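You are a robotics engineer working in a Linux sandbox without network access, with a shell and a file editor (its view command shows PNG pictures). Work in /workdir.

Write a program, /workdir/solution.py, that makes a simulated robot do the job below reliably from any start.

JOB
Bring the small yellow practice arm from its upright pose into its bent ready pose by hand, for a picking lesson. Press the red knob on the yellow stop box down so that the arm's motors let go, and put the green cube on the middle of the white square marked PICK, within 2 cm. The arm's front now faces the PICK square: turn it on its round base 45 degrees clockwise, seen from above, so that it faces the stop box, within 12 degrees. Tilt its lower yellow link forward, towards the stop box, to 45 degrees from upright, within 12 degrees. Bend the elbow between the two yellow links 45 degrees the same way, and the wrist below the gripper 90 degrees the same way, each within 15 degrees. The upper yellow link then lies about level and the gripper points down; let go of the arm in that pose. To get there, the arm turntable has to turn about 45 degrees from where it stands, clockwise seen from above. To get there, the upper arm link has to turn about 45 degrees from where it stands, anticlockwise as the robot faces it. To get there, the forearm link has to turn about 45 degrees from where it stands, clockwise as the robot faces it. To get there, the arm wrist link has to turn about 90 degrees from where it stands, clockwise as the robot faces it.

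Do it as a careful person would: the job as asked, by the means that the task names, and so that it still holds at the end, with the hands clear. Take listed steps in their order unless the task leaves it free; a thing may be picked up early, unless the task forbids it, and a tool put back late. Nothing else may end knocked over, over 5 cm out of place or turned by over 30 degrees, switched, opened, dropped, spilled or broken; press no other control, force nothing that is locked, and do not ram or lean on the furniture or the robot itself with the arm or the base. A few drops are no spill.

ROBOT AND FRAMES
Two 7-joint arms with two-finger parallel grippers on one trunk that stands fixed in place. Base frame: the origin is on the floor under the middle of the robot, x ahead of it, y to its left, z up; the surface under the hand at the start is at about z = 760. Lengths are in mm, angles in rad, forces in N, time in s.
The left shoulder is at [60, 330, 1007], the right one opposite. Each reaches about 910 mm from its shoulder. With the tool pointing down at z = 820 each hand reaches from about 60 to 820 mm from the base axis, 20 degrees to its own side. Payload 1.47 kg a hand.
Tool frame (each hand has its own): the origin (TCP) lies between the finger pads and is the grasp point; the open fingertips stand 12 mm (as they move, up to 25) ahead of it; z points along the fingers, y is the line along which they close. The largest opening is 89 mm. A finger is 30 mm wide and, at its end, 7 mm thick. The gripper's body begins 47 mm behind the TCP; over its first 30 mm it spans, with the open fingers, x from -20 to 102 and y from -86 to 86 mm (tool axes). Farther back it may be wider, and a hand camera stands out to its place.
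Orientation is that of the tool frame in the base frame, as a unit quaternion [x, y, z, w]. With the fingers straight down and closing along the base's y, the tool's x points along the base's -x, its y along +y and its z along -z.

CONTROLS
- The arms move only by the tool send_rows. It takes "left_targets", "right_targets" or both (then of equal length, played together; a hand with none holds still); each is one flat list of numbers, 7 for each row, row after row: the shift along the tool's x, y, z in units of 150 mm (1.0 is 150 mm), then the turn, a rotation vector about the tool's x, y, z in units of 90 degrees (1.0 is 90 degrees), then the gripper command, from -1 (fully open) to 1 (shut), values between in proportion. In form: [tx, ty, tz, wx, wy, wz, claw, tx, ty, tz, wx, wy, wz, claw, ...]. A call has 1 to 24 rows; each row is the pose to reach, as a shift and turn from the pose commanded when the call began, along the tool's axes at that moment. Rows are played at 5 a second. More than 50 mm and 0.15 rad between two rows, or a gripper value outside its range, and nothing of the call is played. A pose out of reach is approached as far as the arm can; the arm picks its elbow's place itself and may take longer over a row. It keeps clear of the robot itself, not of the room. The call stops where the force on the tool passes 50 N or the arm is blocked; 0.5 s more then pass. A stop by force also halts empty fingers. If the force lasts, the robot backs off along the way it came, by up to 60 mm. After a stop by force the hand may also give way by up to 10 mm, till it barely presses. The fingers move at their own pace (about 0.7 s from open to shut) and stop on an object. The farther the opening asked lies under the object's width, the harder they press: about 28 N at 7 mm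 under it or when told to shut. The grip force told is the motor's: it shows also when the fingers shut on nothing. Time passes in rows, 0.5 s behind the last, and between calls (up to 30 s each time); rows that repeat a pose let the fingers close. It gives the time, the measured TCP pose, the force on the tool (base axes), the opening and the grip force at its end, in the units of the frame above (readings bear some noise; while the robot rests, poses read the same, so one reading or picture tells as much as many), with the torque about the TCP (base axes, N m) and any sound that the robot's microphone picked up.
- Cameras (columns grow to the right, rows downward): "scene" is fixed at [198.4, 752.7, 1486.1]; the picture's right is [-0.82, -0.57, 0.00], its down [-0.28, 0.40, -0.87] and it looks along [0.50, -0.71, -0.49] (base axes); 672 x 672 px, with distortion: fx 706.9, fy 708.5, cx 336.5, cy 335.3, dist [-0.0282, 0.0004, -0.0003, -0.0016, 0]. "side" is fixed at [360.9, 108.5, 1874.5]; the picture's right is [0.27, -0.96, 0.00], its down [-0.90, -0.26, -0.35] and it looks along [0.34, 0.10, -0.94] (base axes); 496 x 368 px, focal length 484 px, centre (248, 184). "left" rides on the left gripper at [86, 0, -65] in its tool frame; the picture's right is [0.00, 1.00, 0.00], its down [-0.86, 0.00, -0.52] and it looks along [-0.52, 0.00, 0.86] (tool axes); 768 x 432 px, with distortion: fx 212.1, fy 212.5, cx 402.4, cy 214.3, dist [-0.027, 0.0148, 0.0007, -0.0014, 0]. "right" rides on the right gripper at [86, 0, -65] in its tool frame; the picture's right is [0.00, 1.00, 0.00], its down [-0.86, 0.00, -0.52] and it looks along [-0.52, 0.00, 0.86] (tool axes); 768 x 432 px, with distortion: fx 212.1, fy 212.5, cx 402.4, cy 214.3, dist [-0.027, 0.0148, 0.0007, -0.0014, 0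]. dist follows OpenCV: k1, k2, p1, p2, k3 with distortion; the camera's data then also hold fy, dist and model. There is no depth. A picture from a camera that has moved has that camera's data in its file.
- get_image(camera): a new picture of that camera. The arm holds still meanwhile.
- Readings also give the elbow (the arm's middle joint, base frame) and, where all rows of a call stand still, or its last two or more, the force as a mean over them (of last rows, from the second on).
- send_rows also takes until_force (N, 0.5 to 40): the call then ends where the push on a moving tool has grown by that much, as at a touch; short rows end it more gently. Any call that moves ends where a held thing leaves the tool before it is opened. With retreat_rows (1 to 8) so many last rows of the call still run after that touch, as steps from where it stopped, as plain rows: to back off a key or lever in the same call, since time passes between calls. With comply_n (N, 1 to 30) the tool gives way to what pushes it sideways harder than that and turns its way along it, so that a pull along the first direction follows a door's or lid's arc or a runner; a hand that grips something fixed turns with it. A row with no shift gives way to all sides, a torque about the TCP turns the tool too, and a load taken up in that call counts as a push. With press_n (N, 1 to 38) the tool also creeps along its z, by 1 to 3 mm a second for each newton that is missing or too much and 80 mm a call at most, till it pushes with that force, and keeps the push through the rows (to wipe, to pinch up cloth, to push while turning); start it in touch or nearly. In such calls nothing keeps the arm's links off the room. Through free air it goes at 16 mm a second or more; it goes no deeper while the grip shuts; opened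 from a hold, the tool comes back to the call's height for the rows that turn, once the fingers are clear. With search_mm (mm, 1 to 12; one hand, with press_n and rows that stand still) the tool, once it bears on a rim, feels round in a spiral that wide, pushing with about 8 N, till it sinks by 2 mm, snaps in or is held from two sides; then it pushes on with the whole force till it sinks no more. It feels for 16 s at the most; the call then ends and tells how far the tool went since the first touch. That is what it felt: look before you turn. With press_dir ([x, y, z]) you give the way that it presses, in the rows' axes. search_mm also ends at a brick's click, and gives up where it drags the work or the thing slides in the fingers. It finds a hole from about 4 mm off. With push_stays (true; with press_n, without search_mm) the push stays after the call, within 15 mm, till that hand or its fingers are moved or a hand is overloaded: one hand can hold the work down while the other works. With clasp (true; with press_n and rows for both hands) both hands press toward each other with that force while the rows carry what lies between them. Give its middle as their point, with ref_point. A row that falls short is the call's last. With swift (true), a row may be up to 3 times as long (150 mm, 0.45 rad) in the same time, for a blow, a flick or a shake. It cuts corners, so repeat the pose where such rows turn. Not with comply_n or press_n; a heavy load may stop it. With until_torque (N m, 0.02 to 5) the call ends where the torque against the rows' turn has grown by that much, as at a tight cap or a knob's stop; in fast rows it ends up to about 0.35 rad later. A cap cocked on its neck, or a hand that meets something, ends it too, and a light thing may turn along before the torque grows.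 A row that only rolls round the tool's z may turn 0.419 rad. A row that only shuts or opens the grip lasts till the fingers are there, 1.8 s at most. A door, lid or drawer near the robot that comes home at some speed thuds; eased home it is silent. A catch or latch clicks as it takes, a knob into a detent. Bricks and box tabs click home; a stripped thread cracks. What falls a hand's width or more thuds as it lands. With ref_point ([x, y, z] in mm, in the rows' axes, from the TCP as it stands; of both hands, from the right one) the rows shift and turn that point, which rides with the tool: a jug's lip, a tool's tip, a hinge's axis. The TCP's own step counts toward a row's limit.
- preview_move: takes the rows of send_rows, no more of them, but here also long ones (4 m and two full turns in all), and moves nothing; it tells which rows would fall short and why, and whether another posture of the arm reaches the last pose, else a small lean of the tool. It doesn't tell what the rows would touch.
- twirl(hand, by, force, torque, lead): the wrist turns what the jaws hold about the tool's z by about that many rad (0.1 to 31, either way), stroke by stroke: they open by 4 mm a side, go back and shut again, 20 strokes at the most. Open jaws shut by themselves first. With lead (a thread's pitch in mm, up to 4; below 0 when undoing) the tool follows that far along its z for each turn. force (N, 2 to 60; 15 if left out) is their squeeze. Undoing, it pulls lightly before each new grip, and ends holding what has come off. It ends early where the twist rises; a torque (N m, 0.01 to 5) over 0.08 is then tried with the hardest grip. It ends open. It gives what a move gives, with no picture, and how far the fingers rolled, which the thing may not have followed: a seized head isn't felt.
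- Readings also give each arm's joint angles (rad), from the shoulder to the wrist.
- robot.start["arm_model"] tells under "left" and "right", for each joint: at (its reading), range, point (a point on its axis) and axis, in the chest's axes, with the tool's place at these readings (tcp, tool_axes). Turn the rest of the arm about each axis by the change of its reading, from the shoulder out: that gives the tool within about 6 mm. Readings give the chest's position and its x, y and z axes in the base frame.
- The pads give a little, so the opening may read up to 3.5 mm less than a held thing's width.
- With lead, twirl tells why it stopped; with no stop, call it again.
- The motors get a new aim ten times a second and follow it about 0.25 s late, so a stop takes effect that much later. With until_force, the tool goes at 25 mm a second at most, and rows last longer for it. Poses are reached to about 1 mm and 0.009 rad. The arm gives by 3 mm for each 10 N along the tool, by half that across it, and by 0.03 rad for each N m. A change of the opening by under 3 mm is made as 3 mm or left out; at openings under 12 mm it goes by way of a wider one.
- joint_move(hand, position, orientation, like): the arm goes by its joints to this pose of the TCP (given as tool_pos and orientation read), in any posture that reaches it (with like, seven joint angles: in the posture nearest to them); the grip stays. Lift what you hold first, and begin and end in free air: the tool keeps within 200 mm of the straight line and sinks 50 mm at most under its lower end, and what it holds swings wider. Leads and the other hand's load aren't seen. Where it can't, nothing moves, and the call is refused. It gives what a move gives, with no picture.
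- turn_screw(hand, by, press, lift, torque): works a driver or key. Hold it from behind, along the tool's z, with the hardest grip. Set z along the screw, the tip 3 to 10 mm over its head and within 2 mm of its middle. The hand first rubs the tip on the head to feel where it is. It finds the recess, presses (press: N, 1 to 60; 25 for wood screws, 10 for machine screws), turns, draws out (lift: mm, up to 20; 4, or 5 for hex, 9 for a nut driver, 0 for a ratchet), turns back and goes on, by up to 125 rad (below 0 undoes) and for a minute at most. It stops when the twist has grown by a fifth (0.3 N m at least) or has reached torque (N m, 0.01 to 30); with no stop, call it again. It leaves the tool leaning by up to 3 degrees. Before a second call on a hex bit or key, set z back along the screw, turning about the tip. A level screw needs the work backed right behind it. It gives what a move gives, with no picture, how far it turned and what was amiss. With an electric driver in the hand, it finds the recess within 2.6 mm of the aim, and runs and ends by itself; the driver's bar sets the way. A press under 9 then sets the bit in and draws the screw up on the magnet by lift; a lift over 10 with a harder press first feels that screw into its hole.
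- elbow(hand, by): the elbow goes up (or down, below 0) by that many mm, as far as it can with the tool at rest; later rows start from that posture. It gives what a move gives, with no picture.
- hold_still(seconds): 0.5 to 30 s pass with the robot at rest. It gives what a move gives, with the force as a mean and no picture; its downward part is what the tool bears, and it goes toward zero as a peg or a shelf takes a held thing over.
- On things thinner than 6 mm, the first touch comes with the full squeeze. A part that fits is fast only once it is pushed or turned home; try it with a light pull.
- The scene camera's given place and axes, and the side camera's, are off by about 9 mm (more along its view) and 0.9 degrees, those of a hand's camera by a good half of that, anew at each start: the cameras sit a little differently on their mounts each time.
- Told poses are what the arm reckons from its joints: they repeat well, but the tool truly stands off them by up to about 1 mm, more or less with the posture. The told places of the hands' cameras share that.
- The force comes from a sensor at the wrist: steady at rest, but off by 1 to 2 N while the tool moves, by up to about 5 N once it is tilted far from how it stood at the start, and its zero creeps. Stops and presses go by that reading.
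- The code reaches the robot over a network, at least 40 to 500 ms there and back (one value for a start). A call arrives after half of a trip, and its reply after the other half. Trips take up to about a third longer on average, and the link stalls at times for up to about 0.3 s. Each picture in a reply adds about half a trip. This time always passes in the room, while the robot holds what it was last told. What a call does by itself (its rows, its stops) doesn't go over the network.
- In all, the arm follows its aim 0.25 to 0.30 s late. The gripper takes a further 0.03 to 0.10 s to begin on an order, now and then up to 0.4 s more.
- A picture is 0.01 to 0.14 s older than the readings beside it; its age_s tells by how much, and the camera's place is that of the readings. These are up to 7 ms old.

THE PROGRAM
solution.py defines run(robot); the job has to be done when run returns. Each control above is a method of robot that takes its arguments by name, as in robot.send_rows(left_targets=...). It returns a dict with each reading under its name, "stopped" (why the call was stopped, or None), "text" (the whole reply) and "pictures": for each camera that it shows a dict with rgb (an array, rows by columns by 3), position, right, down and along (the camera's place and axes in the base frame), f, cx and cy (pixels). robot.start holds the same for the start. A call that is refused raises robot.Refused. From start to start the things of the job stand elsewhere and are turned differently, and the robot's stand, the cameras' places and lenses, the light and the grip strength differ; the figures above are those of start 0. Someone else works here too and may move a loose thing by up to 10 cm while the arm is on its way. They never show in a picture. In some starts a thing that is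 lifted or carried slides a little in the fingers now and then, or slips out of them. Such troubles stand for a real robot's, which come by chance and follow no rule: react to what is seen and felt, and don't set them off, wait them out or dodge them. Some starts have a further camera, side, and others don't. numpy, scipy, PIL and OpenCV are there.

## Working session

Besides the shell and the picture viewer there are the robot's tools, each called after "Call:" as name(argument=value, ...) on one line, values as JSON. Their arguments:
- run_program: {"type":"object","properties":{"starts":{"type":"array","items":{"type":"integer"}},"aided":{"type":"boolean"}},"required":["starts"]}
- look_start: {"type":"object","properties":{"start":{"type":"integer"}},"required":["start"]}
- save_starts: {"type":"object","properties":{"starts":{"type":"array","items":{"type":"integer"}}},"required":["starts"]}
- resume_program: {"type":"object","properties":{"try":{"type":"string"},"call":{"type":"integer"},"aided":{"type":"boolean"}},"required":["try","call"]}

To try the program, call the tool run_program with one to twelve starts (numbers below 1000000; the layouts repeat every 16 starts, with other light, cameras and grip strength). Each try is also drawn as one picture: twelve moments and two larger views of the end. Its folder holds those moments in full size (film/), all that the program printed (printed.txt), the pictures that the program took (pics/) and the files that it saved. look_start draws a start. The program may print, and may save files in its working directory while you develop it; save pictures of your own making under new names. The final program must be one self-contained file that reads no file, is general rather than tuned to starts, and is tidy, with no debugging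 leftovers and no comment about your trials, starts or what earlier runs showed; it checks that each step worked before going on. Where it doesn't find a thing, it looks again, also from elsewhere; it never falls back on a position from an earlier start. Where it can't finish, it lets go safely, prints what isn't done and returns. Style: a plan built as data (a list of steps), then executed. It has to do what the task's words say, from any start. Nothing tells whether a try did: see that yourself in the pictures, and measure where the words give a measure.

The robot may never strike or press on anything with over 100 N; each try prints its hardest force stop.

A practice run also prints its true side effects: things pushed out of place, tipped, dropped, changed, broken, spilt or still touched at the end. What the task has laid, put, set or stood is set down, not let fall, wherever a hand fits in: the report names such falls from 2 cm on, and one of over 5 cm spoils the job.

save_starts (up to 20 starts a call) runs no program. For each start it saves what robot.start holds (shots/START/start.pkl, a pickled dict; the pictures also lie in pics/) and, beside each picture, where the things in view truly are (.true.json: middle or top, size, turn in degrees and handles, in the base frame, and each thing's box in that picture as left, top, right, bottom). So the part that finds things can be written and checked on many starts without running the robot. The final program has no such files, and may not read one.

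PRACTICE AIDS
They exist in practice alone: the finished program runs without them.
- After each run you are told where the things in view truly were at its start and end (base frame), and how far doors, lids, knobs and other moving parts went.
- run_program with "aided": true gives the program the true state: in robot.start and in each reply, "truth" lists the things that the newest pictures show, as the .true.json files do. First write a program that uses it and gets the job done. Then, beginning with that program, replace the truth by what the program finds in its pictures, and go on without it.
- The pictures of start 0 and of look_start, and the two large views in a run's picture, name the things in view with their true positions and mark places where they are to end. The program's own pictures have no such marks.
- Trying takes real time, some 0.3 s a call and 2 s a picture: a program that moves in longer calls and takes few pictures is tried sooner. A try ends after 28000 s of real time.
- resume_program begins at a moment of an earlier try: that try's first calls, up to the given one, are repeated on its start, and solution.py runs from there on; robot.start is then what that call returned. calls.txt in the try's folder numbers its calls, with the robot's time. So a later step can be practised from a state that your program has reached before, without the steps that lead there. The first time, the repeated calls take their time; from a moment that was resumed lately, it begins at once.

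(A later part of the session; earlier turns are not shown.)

```bash
cd /workdir; ls; ls dev; ls runs | tail; cat dev/build.sh; wc -l dev/p*.py
```

```text
dev
pics
runs
shots
solution.py
start0
view
aik.py
build.sh
cam.py
com.py
dbg.py
e1.py
e2.py
e3.py
kin.py
lib0.py
off.py
p0_head.py
p1_view.py
p2_calib.py
p3_find.py
p4_fit.py
p5_kin.py
p6_hand.py
p7_steps.py
p8_arm.py
p9_plan.py
post.py
post2.py
post3.py
side.py
stats.py
t_a.py
t_c.py
t_col.py
t_dim.py
t_f.py
t_f2.py
t_k.py
t_k2.py
t_k3.py
t_k4.py
t_m.py
t_o.py
t_y.py
002_start0
003_start4
004_start4
006_start4
007_start4
#!/bin/bash
cd /workdir/dev
python3 - "$@" <<'P'
import glob,sys
s='\n\n\n'.join(open(f).read().strip('\n') for f in sorted(glob.glob('p[0-9]_*.py')))+'\n'
if 'dbg' in sys.argv: s+=open('dbg.py').read()
open('../solution.py','w').write(s);compile(s,'s','exec');print(len(s.split('\n')),'lines')
P
  111 dev/p0_head.py
   88 dev/p1_view.py
   31 dev/p2_calib.py
   45 dev/p3_find.py
   56 dev/p4_fit.py
   53 dev/p5_kin.py
  120 dev/p6_hand.py
  197 dev/p7_steps.py
  136 dev/p8_arm.py
   27 dev/p9_plan.py
   20 dev/post.py
   15 dev/post2.py
   18 dev/post3.py
  917 total
```

```bash
cd /workdir; cat dev/p0*.py dev/p1*.py dev/p2*.py dev/p3*.py dev/p4*.py
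```

```text
"""Stop the practice arm, put the green cube on PICK, and bend the arm into its ready pose.

Lengths are in mm and positions in the robot's base frame; angles are in degrees unless
they are robot joint angles (rad).
"""
from collections import namedtuple
from itertools import product

import cv2
import numpy as np
from scipy.spatial.transform import Rotation

TABLE = 760.0
UP = np.array([0.0, 0.0, 1.0])


class Failure(Exception):
    """A step cannot be carried on as planned."""


# ---------------------------------------------------------------- geometry

def unit(v):
    v = np.asarray(v, float)
    return v / np.linalg.norm(v)


def turn(axis, radians):
    x, y, z = unit(axis)
    k = np.array([[0, -z, y], [z, 0, -x], [-y, x, 0]])
    return np.eye(3) + np.sin(radians) * k + (1 - np.cos(radians)) * k @ k


def angle_about(axis, a, b):
    """The turn about the unit axis, in rad, that takes a towards b."""
    return np.arctan2(axis @ np.cross(a, b), a @ b - (a @ axis) * (b @ axis))


def direction(heading, elevation=0.0):
    h, e = np.radians([heading, elevation])
    return np.array([np.cos(h) * np.cos(e), np.sin(h) * np.cos(e), np.sin(e)])


def bearing(origin, target):
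    return np.degrees(np.arctan2(target[1] - origin[1], target[0] - origin[0]))


def wrap(degrees, period=360.0):
    return (degrees + period / 2) % period - period / 2


def at_height(xy, z):
    return np.array([xy[0], xy[1], z], float)


def apart(a, b):
    """Distance seen from above."""
    return float(np.hypot(a[0] - b[0], a[1] - b[1]))


def box(xs, ys, zs):
    return np.array(list(product(xs, ys, zs)), float)


def tool_axes(fingers, camera_side):
    z = unit(fingers)
    x = unit(camera_side - z * (camera_side @ z))
    return np.column_stack([x, np.cross(z, x), z])


class Pose(namedtuple("Pose", "p axes")):
    def back(self, distance):
        return Pose(self.p - distance * self.axes[:, 2], self.axes)

    def raised(self, distance):
        return Pose(self.p + distance * UP, self.axes)

    def turn_to(self, other):
        return Rotation.from_matrix(self.axes.T @ other.axes).as_rotvec()

    def gap(self, other):
        """How far apart two poses are, a radian counting as 100 mm."""
        return np.hypot(np.linalg.norm(other.p - self.p), 100 * np.linalg.norm(self.turn_to(other)))


def from_above(point, heading, lean):
    """Fingers down, leaning out along the heading, with the camera on the far side."""
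    return Pose(point, tool_axes(direction(heading, lean - 90), direction(heading)))


def climb(score, start, steps, halvings):
    """Pattern search for the best score; a step of 0 leaves that value fixed."""
    x, steps = np.array(start, float), np.array(steps, float)
    moves = [m for m in np.diag(steps) if m.any()]
    pairs = [a + sign * b for i, a in enumerate(moves) for b in moves[:i] for sign in (1, -1)]
    best, scale = score(x), 1.0
    for _ in range(halvings + 1):
        for _ in range(25):
            before = best
            for group in (moves, pairs):
                for move, sign in product(group, (1, -1)):
                    value = score(x + sign * scale * move)
                    if value > best:
                        x, best = x + sign * scale * move, value
                if best > before:
                    break
            if best == before:
                break
        scale /= 2
    return x, best


# ---------------------------------------------------------------- pictures

BENCH_COLOUR = np.array([0.66, 0.40, 0.26], np.float32)


def ramp(values, low, high):
    return np.clip((values - low) / (high - low), 0, 1).astype(np.float32)


def colour_gains(picture):
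    """Gains that give the bench top its usual colour, whatever the light and the camera."""
    rgb = cv2.GaussianBlur(picture["rgb"].astype(np.float32) / 255, (0, 0), 1.0)
    hue, saturation, value = cv2.split(cv2.cvtColor(rgb, cv2.COLOR_RGB2HSV))
    bench = (hue > 5) & (hue < 38) & (saturation > 0.35) & (value > 0.15)
    if bench.sum() < 2000:
        return np.ones(3, np.float32)
    return BENCH_COLOUR / np.median(rgb[bench], axis=0)


class View:
    """A picture with its camera's geometry and maps (0 to 1) of the colours that matter."""

    def __init__(self, picture, gains, tool=None, opening=None):
        self.tool, self.opening = tool, opening
        self.position = np.array(picture["position"], float)
        u, _, vt = np.linalg.svd(np.array([picture[k] for k in ("right", "down", "along")], float))
        self.axes = u @ vt
        self.focal = np.array([picture["f"], picture.get("fy", picture["f"])], float)
        self.centre = np.array([picture["cx"], picture["cy"]], float)
        self.dist = np.array(picture.get("dist", np.zeros(5)), float)

        rgb = cv2.GaussianBlur(picture["rgb"].astype(np.float32) / 255, (0, 0), 0.6) * gains
        self.shape = rgb.shape[:2]
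        self.light = rgb.max(axis=2) / np.percentile(rgb.max(axis=2), 70)
        r, g, b = cv2.split(np.log(rgb + 0.04))
        lit = ramp(self.light, 0.12, 0.22)
        grey = 1 - ramp(np.maximum(r, g) - b, 0.40, 0.60)
        tint = 2 * g - r - b
        self.yellow = ramp(tint - np.median(tint), 0.10, 0.42) * ramp(r - g, -0.08, 0.02) * lit
        self.green = ramp(g - r, -0.05, 0.35) * ramp(g - b, 0.10, 0.30) * lit
        self.red = ramp(r - g, 0.65, 0.95) * (1 - ramp(g - b, 0.25, 0.40)) * lit
        self.white = grey * ramp(rgb[..., 2] / BENCH_COLOUR[2], 1.3, 1.8)
        self.dark = 1 - ramp(self.light, 0.35, 0.60)
        self.clutter = ramp(np.hypot(r - g - 0.47, g - b - 0.42), 0.22, 0.34)
        self.obstacle = self.clutter * (1 - cv2.dilate(np.maximum(self.green, self.white), np.ones((5, 5))))
        self.enlarged = {}

    def project(self, points):
        local = (np.asarray(points, float) - self.position) @ self.axes.T
        xy = np.clip(local[..., :2] / np.maximum(local[..., 2:], 1.0), -3, 3)
        x, y = xy[..., 0], xy[..., 1]
        k1, k2, p1, p2, k3 = self.dist
        rr = x * x + y * y
        radial = 1 + rr * (k1 + rr * (k2 + rr * k3))
        bent = np.stack([x * radial + 2 * p1 * x * y + p2 * (rr + 2 * x * x),
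                         y * radial + 2 * p2 * x * y + p1 * (rr + 2 * y * y)], axis=-1)
        return np.where(local[..., 2:] > 1.0, bent * self.focal + self.centre, -1000.0)

    def sample(self, image, points):
        """The image's values at points in space; 0 where they are out of the picture."""
        pixels = self.project(points).astype(np.float32)
        flat = pixels.reshape(-1, 2)
        padded = np.zeros((-(-len(flat) // 1024) * 1024, 2), np.float32)
        padded[:len(flat)] = flat
        values = cv2.remap(image, padded.reshape(-1, 1024, 2), None, cv2.INTER_LINEAR)
        return values.ravel()[:len(flat)].reshape(pixels.shape[:-1])


    def agreement(self, solids):
        """Paint convex solids (corners, colour or None) in turn; count pixels that fit less those that don't."""
        outlines = [(cv2.convexHull(np.int32((self.project(corners) + 0.5) * 16 - 4)), colour)
                    for corners, colour in solids]
        every = np.vstack([outline[:, 0] for outline, _ in outlines]) // 8
        size = 2 * np.array(self.shape[::-1])
        (left, top), (right, bottom) = np.clip([every.min(axis=0), every.max(axis=0) + 2], 0, size)
        if left == right or top == bottom:
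            return 0.0
        colours = [None] + sorted({colour for _, colour in outlines if colour})
        canvas = np.zeros((bottom - top, right - left), np.uint8)
        for outline, colour in outlines:
            cv2.fillConvexPoly(canvas, outline - np.int32([8 * left, 8 * top]), colours.index(colour), shift=3)
        total = 0.0
        for label, colour in enumerate(colours[1:], 1):
            if colour not in self.enlarged:
                self.enlarged[colour] = cv2.resize(2 * getattr(self, colour) - 1, None, fx=2, fy=2)
            total += self.enlarged[colour][top:bottom, left:right][canvas == label].sum()
        return total / 4
def finger_rim(opening):
    """Points on the outline of the open fingers (tool frame), and the way out of it at each."""
    half = opening / 2
    edges = [((-12, half, 12), (12, half, 12), (0, -0.7, 0.7)),
             ((-14.5, half, 10), (-14.5, half, -22), (-0.7, -0.7, 0)),
             ((15, half + 2.5, 12.5), (15, half + 6, 12.5), (0.7, 0, 0.7)),
             ((15, half + 7, 11), (15, half + 7, 0), (0.7, 0.7, 0))]
    points = np.vstack([np.linspace(a, b, 8) for a, b, _ in edges])
    outward = np.repeat([way for _, _, way in edges], 8, axis=0)
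    mirror = np.array([1, -1, 1])
    return np.vstack([points, points * mirror]), np.vstack([outward, outward * mirror])


def mount_error(views):
    """How far a hand's camera truly sits from where the views put it (tool frame), seen on the fingers."""
    logs = [np.log(view.light + 0.05) for view in views]

    def contrast(shifts, reach):
        total = 0.0
        for view, log in zip(views, logs):
            points, outward = finger_rim(view.opening)
            spots = points - np.asarray(shifts)[..., None, :]
            inside, outside = (view.sample(log, view.tool.p + (spots + way * outward) @ view.tool.axes.T)
                               for way in (-reach, reach))
            total = total + np.tanh(1.2 * (outside - inside)).mean(axis=-1)
        return total

    across = np.arange(-12, 13, 2.0)
    shifts = box(across, across, np.arange(-27, 28, 3.0)) @ views[0].axes @ views[0].tool.axes
    coarse = shifts[np.argmax(contrast(shifts, 2.0))]
    return climb(lambda shift: contrast(shift, 0.7), coarse, (1, 1, 1), 3)[0]
# ---------------------------------------------------------------- finding things roughly

CUBE = 25.0
KNOB_TOP = TABLE + 89
SHOULDER = TABLE + 115
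BENCH = box(np.arange(200, 1101, 6.0), np.arange(-650, 651, 6.0), [0.0])


def ring(radius, z, count=8):
    return np.array([radius * direction(h) + z * UP for h in np.arange(count) * 360 / count])


def share(view, colour, places, offsets):
    """For each place, how much of the colour lies on the offsets around it."""
    return view.sample(getattr(view, colour), places[:, None] + offsets).mean(axis=1)


def patch_votes(views, places, colour, inside, outside, allowed):
    """Per place, how many views show the colour inside and at most the allowed share outside."""
    return sum(share(view, colour, places, inside)
               * (1 - ramp(share(view, colour, places, outside), allowed / 5, allowed)) for view in views)


def cube_votes(views, places):
    height = TABLE + CUBE / 2
    return patch_votes(views, places, "green", ring(5, height, 4), ring(38, height), 0.3)


def sticker_votes(views, places):
    inside = np.vstack([ring(8, TABLE, 4), ring(22, TABLE)])
    return patch_votes(views, places, "white", inside, ring(55, TABLE, 12), 0.5)


def knob_votes(views, places):
    casing = np.vstack([ring(30, TABLE + 20), ring(30, TABLE + 45)])
    return sum(share(view, "red", places, ring(10, KNOB_TOP - 4, 6))
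               * ramp(share(view, "yellow", places, casing), 0.1, 0.6) for view in views)


def arm_votes(views, places):
    """A foot that stands free on the bench, with a yellow column on it."""
    column = sum(np.mean([ramp(share(view, "yellow", places, ring(24, SHOULDER + z, 10)), 0, 0.15)
                          for z in range(-20, 281, 50)], axis=0) ** 3 for view in views)
    foot = patch_votes(views, places, "clutter", ring(50, TABLE + 5), ring(100, TABLE, 12), 1.0)
    return np.minimum(column, 1) * foot
# ---------------------------------------------------------------- shapes, fitted to close pictures

X, Y, FACING, TILT, ELBOW, WRIST = range(6)
LINK_LENGTHS = (150.0, 130.0, 40.0)


def square(x, y, yaw, side, heights):
    return box((-side / 2, side / 2), (-side / 2, side / 2), heights) @ turn(UP, np.radians(yaw)).T + (x, y, 0)


def cube_shape(cube, view):
    return [(square(*cube, CUBE, (TABLE, TABLE + CUBE)), "green")]


def sticker_shape(sticker, view):
    return [(square(*sticker, 60.0, (TABLE,)), "white")]


def knob_shape(knob, view):
    cap = np.vstack([ring(radius, KNOB_TOP - depth, 16) for radius, depth in ((18, 12), (19, 5), (12, 1))])
    return [(cap + at_height(knob, 0), "red")]


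def skeleton(arm):
    """The practice arm's pivots and link directions from the shoulder out, and its hinges' axis."""
    links = [direction(arm[FACING], 90 - bend) for bend in np.cumsum(arm[TILT:])]
    pivots = at_height(arm, SHOULDER) + np.cumsum([0 * UP] + [n * link for n, link in zip(LINK_LENGTHS, links)], axis=0)
    return pivots, links, direction(arm[FACING] - 90)


def arm_shape(arm, view):
    """The practice arm as slabs across its hinges' axis, the farthest from the camera first."""
    (shoulder, elbow, wrist, bar), links, hinge = skeleton(arm)
    plane = np.array([direction(arm[FACING]), UP])
    disc = ring(1, 0, 16)[:, :2] @ plane
    block = bar + box((-8, 8), (-10, 10), (0,))[:, :2] @ np.array([links[2], np.cross(hinge, links[2])])
    slabs = [(shoulder + 21.5 * disc, -26, 26, "dark"), (elbow + 16 * disc, -18, 18, "dark"),
             (wrist + 13 * disc, -13, 13, None), (block, -32.5, 32.5, "dark")]
    plates = [(shoulder + np.array([(31, -50), (-31, -50), (17, 18), (-17, 18)]) @ plane, 35, shoulder + 13 * disc),
              (np.vstack([shoulder + 21.5 * disc, elbow + 17.5 * disc]), 28.5, elbow + 17 * disc),
              (np.vstack([elbow + 16.5 * disc, wrist + 15 * disc]), 23, wrist + 14 * disc)]
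    for (plate, outer, pulley), side in product(plates, (1, -1)):
        shaded_face = side * (outer - 4.6)
        slabs += [(plate, side * (outer - 4.5), side * outer, "yellow"), (plate, shaded_face, shaded_face, None),
                  (pulley, side * outer, side * (outer + 3), None)]
    eye = (view.position - shoulder) @ hinge
    slabs.sort(key=lambda slab: -abs(eye - np.clip(eye, *sorted(slab[1:3]))))
    return [(np.vstack([outline + near * hinge, outline + far * hinge]), colour)
            for outline, near, far, colour in slabs]


def fit(views, shape, guesses, steps):
    """The values near the best of the guesses with which the shape agrees best with the views."""
    def score(values):
        return sum(view.agreement(shape(values, view)) for view in views)
    return climb(score, max(guesses, key=score), steps, 3)
```

```bash
cd /workdir; cat dev/p5*.py dev/p6*.py dev/p7*.py
```

```text
# ---------------------------------------------------------------- the robot's arms

class Kinematics:
    """One robot arm: a ball shoulder, an elbow, and a wrist whose last axis stands off the other two."""

    def __init__(self, start, side):
        model = start["arm_model"][side]
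        chest, origin = np.array(start["chest axes"]).T, np.array(start["chest position"])
        self.limits = np.array(model["range"])
        self.points = np.array(model["point"]) @ chest.T + origin
        self.axes = np.array([unit(chest @ axis) for axis in model["axis"]])
        self.tool = Pose(chest @ model["tcp"] + origin,
                         Rotation.from_matrix(chest @ np.array(model["tool_axes"]).T).as_matrix())
        for i in reversed(range(7)):
            back, pivot = turn(self.axes[i], -model["at"][i]), self.points[i].copy()
            self.points[i:] = (self.points[i:] - pivot) @ back.T + pivot
            self.axes[i:] = self.axes[i:] @ back.T
            self.tool = Pose(back @ (self.tool.p - pivot) + pivot, back @ self.tool.axes)

    def postures(self, pose, last):
        """The joint angles that reach the pose with the last joint at the given angle."""
        axes, points = self.axes, self.points
        upper, fore = points[3] - points[0], points[4] - points[3]
        flange = pose.axes @ self.tool.axes.T
        wrist = flange @ turn(axes[6], -last)
        span = pose.p + flange @ (points[6] - self.tool.p) + wrist @ (points[5] - points[6]) - points[0]
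        bend = (span @ span - upper @ upper - fore @ fore) / (2 * np.linalg.norm(upper) * np.linalg.norm(fore))
        if abs(bend) > 1:
            return
        q4 = angle_about(axes[3], fore, upper) + np.arccos(bend)
        elbow = turn(axes[3], q4)
        line, unturned = unit(span), unit(upper + elbow @ fore)
        aimed = turn(np.cross(unturned, line), np.arccos(np.clip(unturned @ line, -1, 1)))
        fifth, sixth = aimed @ elbow @ axes[4], wrist @ axes[5]
        fixed = (fifth @ line) * (sixth @ line)
        cosine, sine = fifth @ sixth - fixed, np.cross(line, fifth) @ sixth
        if np.hypot(cosine, sine) < abs(fixed):
            return
        for swivel, lift in product((1, -1), repeat=2):
            shoulder = turn(line, np.arctan2(sine, cosine) + swivel * np.arccos(-fixed / np.hypot(cosine, sine))) @ aimed
            q2 = lift * np.arccos(np.clip(axes[2] @ shoulder @ axes[2], -1, 1))
            q1 = angle_about(axes[0], turn(axes[1], q2) @ axes[2], shoulder @ axes[2])
            q3 = angle_about(axes[2], axes[3], (turn(axes[0], q1) @ turn(axes[1], q2)).T @ shoulder @ axes[3])
            rest = (shoulder @ elbow).T @ wrist
            q5 = angle_about(axes[4], axes[5], rest @ axes[5])
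            q6 = angle_about(axes[5], axes[4], turn(axes[4], -q5) @ rest @ axes[4])
            yield np.array([q1, q2, q3, q4, q5, q6, last])

    def nearest(self, pose, like):
        """The posture for the pose that is nearest to the given one; None if there is none near it."""
        found = [q for last in like[6] + np.arange(-1.5, 1.51, 0.06) for q in self.postures(pose, last)
                 if np.all((q > self.limits[:, 0] + 0.1) & (q < self.limits[:, 1] - 0.1) & (abs(q - like) < 1.6))]
        return min(found, key=lambda q: np.linalg.norm(q - like), default=None)
OPEN, SHUT = 89.0, 0.0


class Hand:
    """One hand: its readings, the pose last commanded (aim), its camera and its ways of moving."""

    def __init__(self, robot, side):
        self.robot, self.side = robot, side
        self.outward = 1 if side == "left" else -1
        self.kinematics = Kinematics(robot.start, side)
        self.shoulder = self.kinematics.points[0]
        self.read(robot.start)
        self.aim, self.claw = self.pose, -1.0
        self.rest_pose = from_above(self.shoulder + (280, self.outward * 190, 130), self.outward * 35, 20)
        self.way_out = [Pose(self.rest_pose.p, self.pose.axes)]
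        self.pointing_down = False
        self.gains = colour_gains(robot.start["pictures"][side])
        self.finger_views, self.mount = [], np.zeros(3)
        self.first_view = self.view(robot.start)

    def read(self, reply):
        self.pose = Pose(np.array(reply[f"{self.side}_tool_pos"], float),
                         Rotation.from_quat(reply[f"{self.side}_orientation"]).as_matrix())
        self.opening = reply[f"{self.side}_grip_width"]

    def view(self, reply):
        """The reply's picture. The first few that show the open fingers also place the camera."""
        self.read(reply)
        view = View(reply["pictures"][self.side], self.gains, self.pose, self.opening)
        view.position += view.tool.axes @ self.mount
        if self.opening > OPEN - 2 and len(self.finger_views) < 3:
            self.finger_views.append(view)
            error = mount_error(self.finger_views)
            self.mount += error
            for earlier in self.finger_views:
                earlier.position += earlier.tool.axes @ error
        return view

    def look(self):
        return self.view(self.robot.get_image(camera=self.side))

    def play(self, poses, step=40.0, **options):
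        """Go through the poses, at most a step a row. Returns whether something stopped the hand."""
        rows = []
        for start, end in zip([self.aim] + poses, poses):
            swing = start.turn_to(end)
            count = int(max(np.linalg.norm(end.p - start.p) / step, np.linalg.norm(swing) / 0.13)) + 1
            rows += [Pose(start.p + part * (end.p - start.p), start.axes @ Rotation.from_rotvec(part * swing).as_matrix())
                     for part in np.arange(1, count + 1) / count]
        for first in range(0, len(rows), 24):
            batch = rows[first:first + 24]
            targets = [float(number) for row in batch for number in
                       (*(row.p - self.aim.p) @ self.aim.axes / 150, *self.aim.turn_to(row) / (np.pi / 2), self.claw)]
            reply = self.robot.send_rows(**{f"{self.side}_targets": targets}, **options)
            self.read(reply)
            if reply["stopped"]:
                self.aim = self.pose
                return True
            self.aim = batch[-1]
        return False

    def move(self, *poses, step=40.0):
        """A move through free air, which has to arrive."""
        for _ in range(3):
            if self.play(list(poses), step):
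                raise Failure(f"the {self.side} hand was stopped on its way")
            if self.pose.gap(poses[-1]) < 2.5:
                return
            self.aim, poses = self.pose, poses[-1:]
        if self.pose.gap(poses[-1]) > 8:
            raise Failure(f"the {self.side} hand cannot reach far enough")

    def feel(self, pose, force, step=5.0):
        """Go slowly towards the pose. Returns whether the hand touched something on the way."""
        return self.play([pose], step, until_force=force)

    def set_opening(self, opening):
        self.claw = 1 - 2 * opening / OPEN
        self.play([self.aim])

    def relax(self):
        """Take the load off a held thing by aiming at where the hand is."""
        self.play([self.pose])

    def posture(self, pose, like=None):
        """Joint angles for the pose near the given ones, else with the elbow up and the fingers down."""
        if like is None:
            reach = bearing(self.shoulder, pose.p)
            twist = wrap(reach - bearing((0, 0), pose.axes[:, 0]))
            like = (np.radians(reach), 0.4, 0, 1.7, 0, 0.7, np.radians(twist))
        return self.kinematics.nearest(pose, np.array(like))

    def swing(self, pose, like=None):
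        """Get clear of things, then change to another posture by the joints."""
        if self.way_out:
            self.move(*self.way_out)
            self.way_out = []
        angles = self.posture(pose, like)
        if angles is None:
            raise Failure(f"the {self.side} arm has no posture for the place")
        self.read(self.robot.joint_move(hand=self.side, position=pose.p.tolist(), like=angles.tolist(),
                                        orientation=Rotation.from_matrix(pose.axes).as_quat().tolist()))
        if self.pose.gap(pose) > 8:
            raise Failure(f"the {self.side} arm did not get into its posture")
        self.aim, self.pointing_down = pose, like is None

    def rest(self):
        if not self.pointing_down:
            self.swing(self.rest_pose)
        elif self.aim.gap(self.rest_pose) > 10:
            self.move(self.aim.raised(max(0, TABLE + 200 - self.aim.p[2])), self.rest_pose)

    def hover(self, pose):
        if not self.pointing_down:
            self.rest()
        self.move(pose)

    def above(self, place, height, lean):
        """A pose over the place that leans away from this hand's shoulder."""
        return from_above(at_height(place, height), bearing(self.shoulder, place), lean)
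# ---------------------------------------------------------------- the steps

class Job:
    """The hands, and what is known so far of the things on the bench."""

    def __init__(self, robot):
        self.robot = robot
        self.left, self.right = self.hands = Hand(robot, "left"), Hand(robot, "right")
        self.fixed_cameras = [name for name in robot.start["pictures"] if name not in ("left", "right")]
        self.overview = ([hand.first_view for hand in self.hands]
                         + [self.fixed_view(robot.start, name) for name in self.fixed_cameras])
        self.knob = self.cube = self.pick = self.arm = None
        self.arm_views = []

    @staticmethod
    def fixed_view(reply, name):
        return View(reply["pictures"][name], colour_gains(reply["pictures"][name]))

    def other(self, hand):
        return self.right if hand is self.left else self.left

    def take(self, hand):
        """The hand, with the other one out of its way."""
        self.other(hand).rest()
        return hand


LOOKOUTS = [((420, -80, 110), -10, 40), ((340, -40, 170), -25, 10), ((380, 60, 150), -35, 45)]


def search(job, name, votes, places=BENCH):
    """Find a thing anywhere on the bench, looking again from elsewhere while it isn't clearly seen."""
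    for lookout in [None] + LOOKOUTS:
        if lookout:
            (ahead, aside, up), heading, lean = lookout
            for hand in job.hands:
                hand.rest()
            job.overview = [job.fixed_view(job.robot.get_image(camera=camera), camera) for camera in job.fixed_cameras]
            for hand in job.hands:
                hand.hover(from_above(hand.shoulder + (ahead, hand.outward * aside, up), hand.outward * heading, lean))
                job.overview.append(hand.look())
        tally = votes(job.overview, places) + np.zeros(len(places))
        if tally.max() > 1.5:
            return places[np.argmax(tally)]
    raise Failure(f"{name} is nowhere to be seen")


def spot(view, votes, near, reach):
    """Where a close view shows a thing that should be near a place; None if it doesn't."""
    around = np.arange(-reach, reach + 1, 4.0)
    places = at_height(near, 0) + box(around, around, [0])
    tally = votes([view], places)
    return places[np.argmax(tally), :2] if tally.max() > 0.5 else None


def survey(job):
    job.knob = search(job, "the stop knob", knob_votes)
    foot = search(job, "the practice arm", arm_votes)
    bearings = np.degrees(np.arctan2(*(BENCH - foot)[:, 1::-1].T))
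    in_front = (abs(wrap(bearings - bearing(foot, job.knob) - 45)) < 18) & (np.linalg.norm(BENCH - foot, axis=1) > 120)
    job.pick = search(job, "the PICK square", sticker_votes, BENCH[in_front])
    job.cube = search(job, "the green cube", cube_votes)
    job.arm = np.array([*foot[:2], bearing(foot, job.pick), 0, 0, 0])


FINGERTIP = 25.0


def press_knob(job):
    """Press the knob till a light touch afterwards finds that it has stayed down."""
    released = KNOB_TOP + FINGERTIP
    for force in (14, 20, 28):
        hand = job.take(job.left)
        hand.hover(hand.above(job.knob, released + 90, 0))
        view = hand.look()
        near = spot(view, knob_votes, job.knob, 120)
        if near is None:
            job.overview = []
            job.knob = search(job, "the stop knob", knob_votes)
            continue
        job.knob = fit([view], knob_shape, [near], (2, 2))[0]
        top = hand.above(job.knob, released, 0)
        hand.set_opening(SHUT)
        hand.move(top.raised(30))
        stayed_down = False
        if hand.feel(top.raised(8), 4) or hand.feel(top.raised(-12), 3, step=1.5):
            first_touch = max(hand.pose.p[2], released)
            hand.feel(top.raised(-20), force, step=1.2)
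            hand.move(top.raised(8), step=10)
            stayed_down = hand.feel(top.raised(-12), 3, step=1.5) and hand.pose.p[2] < first_touch - 4
        hand.move(top.raised(90))
        hand.set_opening(OPEN)
        if stayed_down:
            return
    raise Failure("the knob does not stay down")


LEAN = 20
CUBE_OPENING = 46.0
CARRY_HEIGHT = 38.0
PAD_HEIGHT = TABLE + 15
PAD = 19.0


def cube_grasp(place, heading):
    """The fingers round a cube at the place, their tips just clear of the bench."""
    return from_above(at_height(place, PAD_HEIGHT), heading, LEAN).back(PAD)


def see_cube(job, view, reach):
    near = spot(view, cube_votes, job.cube, reach)
    if near is not None:
        job.cube = fit([view], cube_shape, [(*near, yaw) for yaw in range(0, 90, 15)], (2, 2, 6))[0]
    return near is not None


def choose_heading(job, hand, view, tried):
    """The way to take the cube that the hand reaches, with the most room for its fingers."""
    def cost(heading):
        room = box((-12, 0, 12), (-33, -27, -21, 21, 27, 33), (TABLE + 8, TABLE + 22)) @ turn(UP, np.radians(heading)).T
        crowding = share(view, "obstacle", at_height(job.cube, 0)[None], room)[0]
        repeats = sum(apart(place, job.cube) < 5 and abs(wrap(heading - other, 180)) < 20 for place, other in tried)
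        return 8 * crowding + repeats + abs(heading - outward) / 180

    outward = bearing(hand.shoulder, job.cube)
    nearest = outward + wrap(job.cube[2] - outward, 90)
    for heading in sorted(nearest + np.array([0, -90, 90]), key=cost):
        grasp = cube_grasp(job.cube, heading)
        if abs(heading - outward) < 100 and all(hand.posture(pose) is not None for pose in (grasp, grasp.raised(80))):
            return heading
    return None


def holds_cube(hand):
    return CUBE - 5 < hand.opening < CUBE + 11


def set_down(hand):
    """Lower the cube, if it is in the hand, till it stands; let go."""
    if holds_cube(hand):
        hand.feel(hand.aim.raised(PAD_HEIGHT - 3 - hand.aim.back(-PAD).p[2]), 3, step=3)
    hand.set_opening(CUBE_OPENING + 8)


def carry_cube(job, hand, heading):
    """One try at taking the cube to PICK. It is carried low, in case it slips."""
    grasp = cube_grasp(job.cube, heading)
    target = cube_grasp(job.pick, bearing(hand.shoulder, job.pick))
    hand.set_opening(CUBE_OPENING)
    hand.move(grasp.raised(45))
    if not hand.feel(grasp, 4):
        hand.set_opening(SHUT)
        try:
            if holds_cube(hand) and not hand.play([grasp.raised(CARRY_HEIGHT)], step=10):
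                hand.play([target.raised(CARRY_HEIGHT)], step=18)
        finally:
            set_down(hand)
    job.cube = hand.pose.back(-PAD).p
    hand.move(hand.aim.raised(80))
    hand.set_opening(OPEN)


def put_cube(job):
    """Take the cube to PICK till a look from above shows it on the middle."""
    hand, tried = None, []
    for _ in range(12):
        hand = job.take(hand or min(job.hands, key=lambda each: abs(apart(each.shoulder, job.cube) - 570)))
        hand.hover(hand.above(job.cube, PAD_HEIGHT, LEAN).back(150))
        view = hand.look()
        if not see_cube(job, view, 160):
            hand, job.overview = None, []
            job.cube = search(job, "the green cube", cube_votes)
            continue
        if apart(job.cube, job.pick) < 9:
            return
        heading = choose_heading(job, hand, view, tried)
        if heading is None:
            hand = job.other(hand)
            continue
        expected = job.cube
        hand.move(cube_grasp(job.cube, heading).raised(80))
        if see_cube(job, hand.look(), 120) and apart(job.cube, expected) < 8:
            tried.append((job.cube, heading))
            carry_cube(job, hand, heading + wrap(job.cube[2] - heading, 90))
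    raise Failure("the cube would not go on the PICK square")


def measure_pick(job):
    hand = job.take(job.left)
    for distance in (150, 230):
        hand.hover(hand.above(job.pick, PAD_HEIGHT, LEAN).back(distance))
        view = hand.look()
        near = spot(view, sticker_votes, job.pick, 48)
        if near is not None:
            job.pick = fit([view], sticker_shape, [(*near, yaw) for yaw in range(0, 90, 15)], (2, 2, 6))[0]
            return
    raise Failure("the PICK square does not show from close by")
```

```bash
cd /workdir; cat dev/p8*.py dev/p9*.py dev/dbg.py dev/off.py
```

```text
def pinch(arm, radius, depth, pitch, camera_side):
    """From the front, with a finger on each side plate of the lower link."""
    pivots, links, hinge = skeleton(arm)
    pads = pivots[0] + radius * links[0] + depth * np.cross(links[0], hinge)
    return Pose(pads, tool_axes(direction(arm[FACING] + 180, -pitch), camera_side)).back(13)


def straddle(arm, link, radius, short):
    """From the side, with a finger before and behind the link and the camera towards its pivot."""
    pivots, links, hinge = skeleton(arm)
    return Pose(pivots[link] + radius * links[link], tool_axes(hinge, -links[link])).back(short)


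# pose: the hand on the link, for a state of the practice arm; width: the link between the fingers.
# posture: the robot's joints at the first station of the way in, or None to keep the posture.
# way_in, way_out: stations to look from, as (back, aside, up) from the pose.
# seen: the values that these looks measure. limits: the error allowed in each joint that the grip sets.
# slack: the share of a move that is lost in the pads.
Grip = namedtuple("Grip", "pose opening width posture way_in way_out seen limits slack")

TURNING = Grip(lambda arm: pinch(arm, 115, 7, 8, UP), OPEN, 59, (1.5, 1.2, -1.4, 1.9, 0, -0.2, 1.3),
               [(220, -70, 30), (110, 0, 0)], [(120, 0, 0), (170, 110, 40)],
               (X, Y, FACING), {FACING: 7}, 0.02)
TILTING = Grip(lambda arm: pinch(arm, 130, 5, 8 - arm[TILT] / 4, -UP), OPEN, 59, (0.8, 0.6, -0.8, 1.8, 2.4, 0.9, 1.0),
               [(170, 110, 40), (110, 0, 0)], [(85, 0, 0), (85, 170, 0), (140, 250, 190)],
               (FACING, TILT), {TILT: 5}, 0.06)
BENDING = Grip(lambda arm: straddle(arm, 1, 85, 8), 70, 33.5, (1.2, 0.8, -0.6, 1.3, -1.1, 1.4, -0.2),
               [(0, 180, 80), (0, 120, 0)], [(0, 130, 0)],
               (FACING, TILT, ELBOW, WRIST), {FACING: 7, TILT: 7, ELBOW: 5}, 0.02)
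FOLDING = Grip(lambda arm: straddle(arm, 2, 42, 20), 70, 24, None,
               [(0, 120, 0)], [(0, 140, 0)],
               (FACING, TILT, ELBOW, WRIST), {WRIST: 7}, 0.0)

READY = np.array([0, 0, -45, 45, 45, 90])
JOINT_NAMES = {FACING: "turntable", TILT: "lower link", ELBOW: "elbow", WRIST: "wrist"}


def misses(job):
    """What each of the practice arm's values lacks to the ready pose."""
    lack = wrap(READY - job.arm)
    lack[[X, Y, FACING]] = 0, 0, wrap(bearing(job.arm, job.pick) + READY[FACING] - job.arm[FACING])
    return lack


def station(grip, arm, back, aside, up):
    pose = grip.pose(arm)
    level = direction(bearing((0, 0), pose.axes[:, 2]))
    return Pose(pose.p - back * level - aside * skeleton(arm)[2] + up * UP, pose.axes)


def see_arm(job, hand, seen, guesses):
    """Look, and fit the practice arm to all looks since it was last touched."""
    job.arm_views.append(hand.look())
    steps = [size * (value in seen) for value, size in enumerate((3, 3, 4, 3, 4, 8))]
    job.arm, job.arm_agreement = fit(job.arm_views, arm_shape, guesses, steps)


def come_to(job, hand, grip):
    for number, offsets in enumerate(grip.way_in):
        pose = station(grip, job.arm, *offsets)
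        if number == 0 and grip.posture:
            hand.swing(pose, grip.posture)
        else:
            hand.move(pose)
        reach = np.arange(-48, 49, 8) if X in grip.seen and not job.arm_views else [0]
        see_arm(job, hand, grip.seen, [job.arm + (dx, dy, 0, 0, 0, 0) for dx, dy in product(reach, reach)])
    if job.arm_agreement < 1000:
        raise Failure("the practice arm does not show clearly enough to take hold of it")


def lead(hand, grip, start, change):
    """Lead the held link along its arc, going on by as much as the hand lags behind."""
    arc = [grip.pose(start + percent / 100 * (1 + grip.slack) * change) for percent in range(131)]
    told = 0
    for _ in range(3):
        done = int(np.argmin([hand.pose.gap(pose) for pose in arc]))
        end = min(told + 100 - done, 130)
        if end < told + 2 or hand.play(arc[end:told:-5][::-1], until_force=35) or abs(hand.opening - grip.width) > 6:
            return
        told = end


def move_link(job, hand, grip, change):
    """Take hold, lead the link, let go, and measure where it has stayed."""
    start = job.arm
    hand.set_opening(grip.opening)
    hand.move(grip.pose(start).back(65))
    if not hand.feel(grip.pose(start), 6):
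        job.arm_views = []
        hand.set_opening(SHUT)
        try:
            if abs(hand.opening - grip.width) < 5:
                lead(hand, grip, start, change)
        finally:
            hand.relax()
            hand.set_opening(grip.opening)
    outcomes = [start + part * change for part in np.linspace(0, 1.2, 25)]
    left_at = min(outcomes, key=lambda arm: hand.pose.gap(grip.pose(arm)))
    hand.move(hand.aim.back(70), step=20)
    for offsets in grip.way_out:
        hand.move(station(grip, left_at, *offsets))
        see_arm(job, hand, grip.seen, outcomes + [job.arm])


def set_joints(job, grip):
    """Move the grip's joints till the pictures show them within its limits."""
    hand = job.take(job.left)
    come_to(job, hand, grip)
    for attempt in range(4):
        lack = misses(job)
        change = np.array([lack[value] * (abs(lack[value]) > grip.limits.get(value, 360)) for value in range(6)])
        if not change.any():
            return
        if attempt == 3:
            raise Failure("the link does not stay where it is led")
        if attempt:
            hand.move(*[station(grip, job.arm, *offsets) for offsets in grip.way_out[::-1]])
        move_link(job, hand, grip, change)


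def check_result(job):
    """Back away, and see the cube and the whole arm from there."""
    hand = job.left
    pose = station(FOLDING, job.arm, 0, 230, 70)
    hand.move(Pose(pose.p, tool_axes(direction(job.arm[FACING] - 90, -15), UP)))
    hand.set_opening(OPEN)
    see_arm(job, hand, FOLDING.seen, [job.arm])
    off = [JOINT_NAMES[value] for value, limit in ((FACING, 12), (TILT, 12), (ELBOW, 15), (WRIST, 15))
           if abs(misses(job)[value]) > limit - 2]
    if off:
        raise Failure("out of pose: " + ", ".join(off))
    if not see_cube(job, job.arm_views[-1], 60) or apart(job.cube, job.pick) > 15:
        hand.way_out = [station(FOLDING, job.arm, 0, 300, 220)]
        put_cube(job)
        for hand in job.hands:
            hand.rest()
# ---------------------------------------------------------------- the plan

Step = namedtuple("Step", "task action arguments")

PLAN = [
    Step("find the things on the bench", survey, ()),
    Step("press the stop knob", press_knob, ()),
    Step("measure the PICK square", measure_pick, ()),
    Step("put the green cube on PICK", put_cube, ()),
    Step("turn the practice arm to face the stop box", set_joints, (TURNING,)),
    Step("tilt the lower link", set_joints, (TILTING,)),
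    Step("bend the elbow", set_joints, (BENDING,)),
    Step("bend the wrist", set_joints, (FOLDING,)),
    Step("check the cube and the pose with the hands clear", check_result, ()),
]


def run(robot):
    job = Job(robot)
    for number, step in enumerate(PLAN):
        try:
            step.action(job, *step.arguments)
        except (Failure, robot.Refused) as trouble:
            print(f"Stopped: {trouble}.")
            print("Not done: " + "; ".join(later.task for later in PLAN[number:]) + ".")
            return
        print(f"Done: {step.task}.")


# ======== development wrapper
import pickle, time, traceback
np.set_printoptions(precision=1, suppress=True, linewidth=200)
_run, _fit = run, fit
LOG = []


class Spy:
    def __init__(s, robot):
        s._r = robot; s.start = robot.start; s.Refused = robot.Refused; s.n = 0; s.truth = {}
        s.note(robot.start)

    def note(s, r):
        for t in r.get('truth', []):
            if t['name'] == 'test cube' and s.truth.get('test cube') and False: continue
            s.truth[t['name']] = t

    def __getattr__(s, name):
        f = getattr(s._r, name)
        def call(**kw):
            s.n += 1
            r = f(**kw); s.note(r)
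            h = 'left' if 'left_targets' in kw or kw.get('hand') == 'left' or kw.get('camera') == 'left' else 'right'
            if name == 'get_image':
                T = {t['name']: t for t in r.get('truth', [])}
                print(f"  #{s.n} look {kw['camera']}", {k.split()[-2][:4] + k.split()[-1][:2]: t['now'] for k, t in T.items() if 'now' in t and 'jaw' not in k and 'tare' not in k},
                      [t['centre'][:2] + [t['yaw']] for t in r.get('truth', []) if t['name'] == 'test cube'])
                LOG.append(dict(n=s.n, cam=kw['camera'], reply={k: v for k, v in r.items() if k != 'text'}))
            else:
                rows = len(kw.get(h + '_targets', [])) // 7
                extra = [l for l in r['text'].split('\n') if not any(l.startswith(p) for p in ('time_s', 'left_', 'right_', 'chest', 'truth'))]
                print(f"  #{s.n} {name[:5]}{rows:2d} {h[0]} t={r['time_s']} p={np.array(r[h + '_tool_pos'])} F={np.array(r[h + '_wrist_force'])} T={np.array(r[h + '_ft_torque'])} w={r[h + '_grip_width']}/{r[h + '_grip_force']} q={np.array(r[h + '_joint angles'])} {r['stopped'] or ''} {' | '.join(extra)[:200]}")
            return r
        return call


def fit(views, shape, guesses, steps):
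    x, sc = _fit(views, shape, guesses, steps)
    print('    FIT', shape.__name__, len(views), x, round(sc))
    if LOG: LOG[-1].setdefault('fits', []).append((shape.__name__, x, sc, [v.position.copy() for v in views]))
    return x, sc


def run(robot):
    try:
        _run(Spy(robot))
    except Exception:
        print(traceback.format_exc())
    finally:
        pickle.dump(dict(start={k: v for k, v in robot.start.items()}, log=LOG), open('log.pkl', 'wb'))
import json,pickle,sys,time,glob
for f in sorted(glob.glob('/workdir/dev/p[0-9]_*.py')): exec(compile(open(f).read(),f,'exec'))
from cam import save
np.set_printoptions(precision=2,suppress=True,linewidth=170)
def lp(path):
    path=path if path[0]=='/' else '/workdir/'+path
    d=json.load(open(path+'.json'));d['rgb']=cv2.imread(path+'.png')[:,:,::-1].copy();return d
CAMAX=np.array([[0,1,0],[-0.8572,0,-0.515],[-0.515,0,0.8572]])
def tool_of(d):
    u,_,vt=np.linalg.svd(np.array([d['right'],d['down'],d['along']],float));A=u@vt
    R=A.T@CAMAX
    return Pose(np.array(d['position'])-R@np.array([86,0,-65.]),R)
def start(n): return pickle.load(open(f'/workdir/shots/{n}/start.pkl','rb'))
def tr(n):
    T={}
    for f in glob.glob(f'/workdir/shots/{n}/pics/*.true.json'):
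        for t in json.load(open(f))['things']: T[t['name']]=t
    return T
def sview(s,cam):
    d=s['pictures'][cam];g=colour_gains(d)
    if cam in('left','right'):
        return View(d,g,Pose(np.array(s[cam+'_tool_pos']),Rotation.from_quat(s[cam+'_orientation']).as_matrix()),s[cam+'_grip_width'])
    return View(d,g)
STARTS=list(range(32))+[1000,1001,1002,1003]
def mount(n,h):
    s=start(n);R=Rotation.from_quat(s[h+'_orientation']).as_matrix()
    return R.T@(np.array(s['pictures'][h]['position'])-s[h+'_tool_pos'])
def hview(p,n,h='left',w=88.9):
    d=lp(p);t=tool_of(d);t=Pose(np.array(d['position'])-t.axes@mount(n,h),t.axes)
    v=View(d,colour_gains(start(n)['pictures'][h]),t,w);v.rgb=d['rgb']
    v.position=v.position+t.axes@mount_error([sview(start(n),h)]);return v
def ortho(v,p0,u,w,W,H,res):
    a,b=np.meshgrid(np.arange(W)*res,np.arange(H)*res)
    P=np.array(p0)+a[...,None]*np.array(u)+b[...,None]*np.array(w)
    uv=v.project(P).astype(np.float32)
    return cv2.remap(v.rgb,uv[...,0],uv[...,1],cv2.INTER_CUBIC)
def fk(K,q):
    R=np.eye(3);t=np.zeros(3);P=[]
    for i in range(7):
        P.append(R@K.points[i]+t);Ri=turn(K.axes[i],q[i]);t=t+R@(K.points[i]-Ri@K.points[i]);R=R@Ri
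    return Pose(R@K.tool.p+t,R@K.tool.axes),np.array(P)
```

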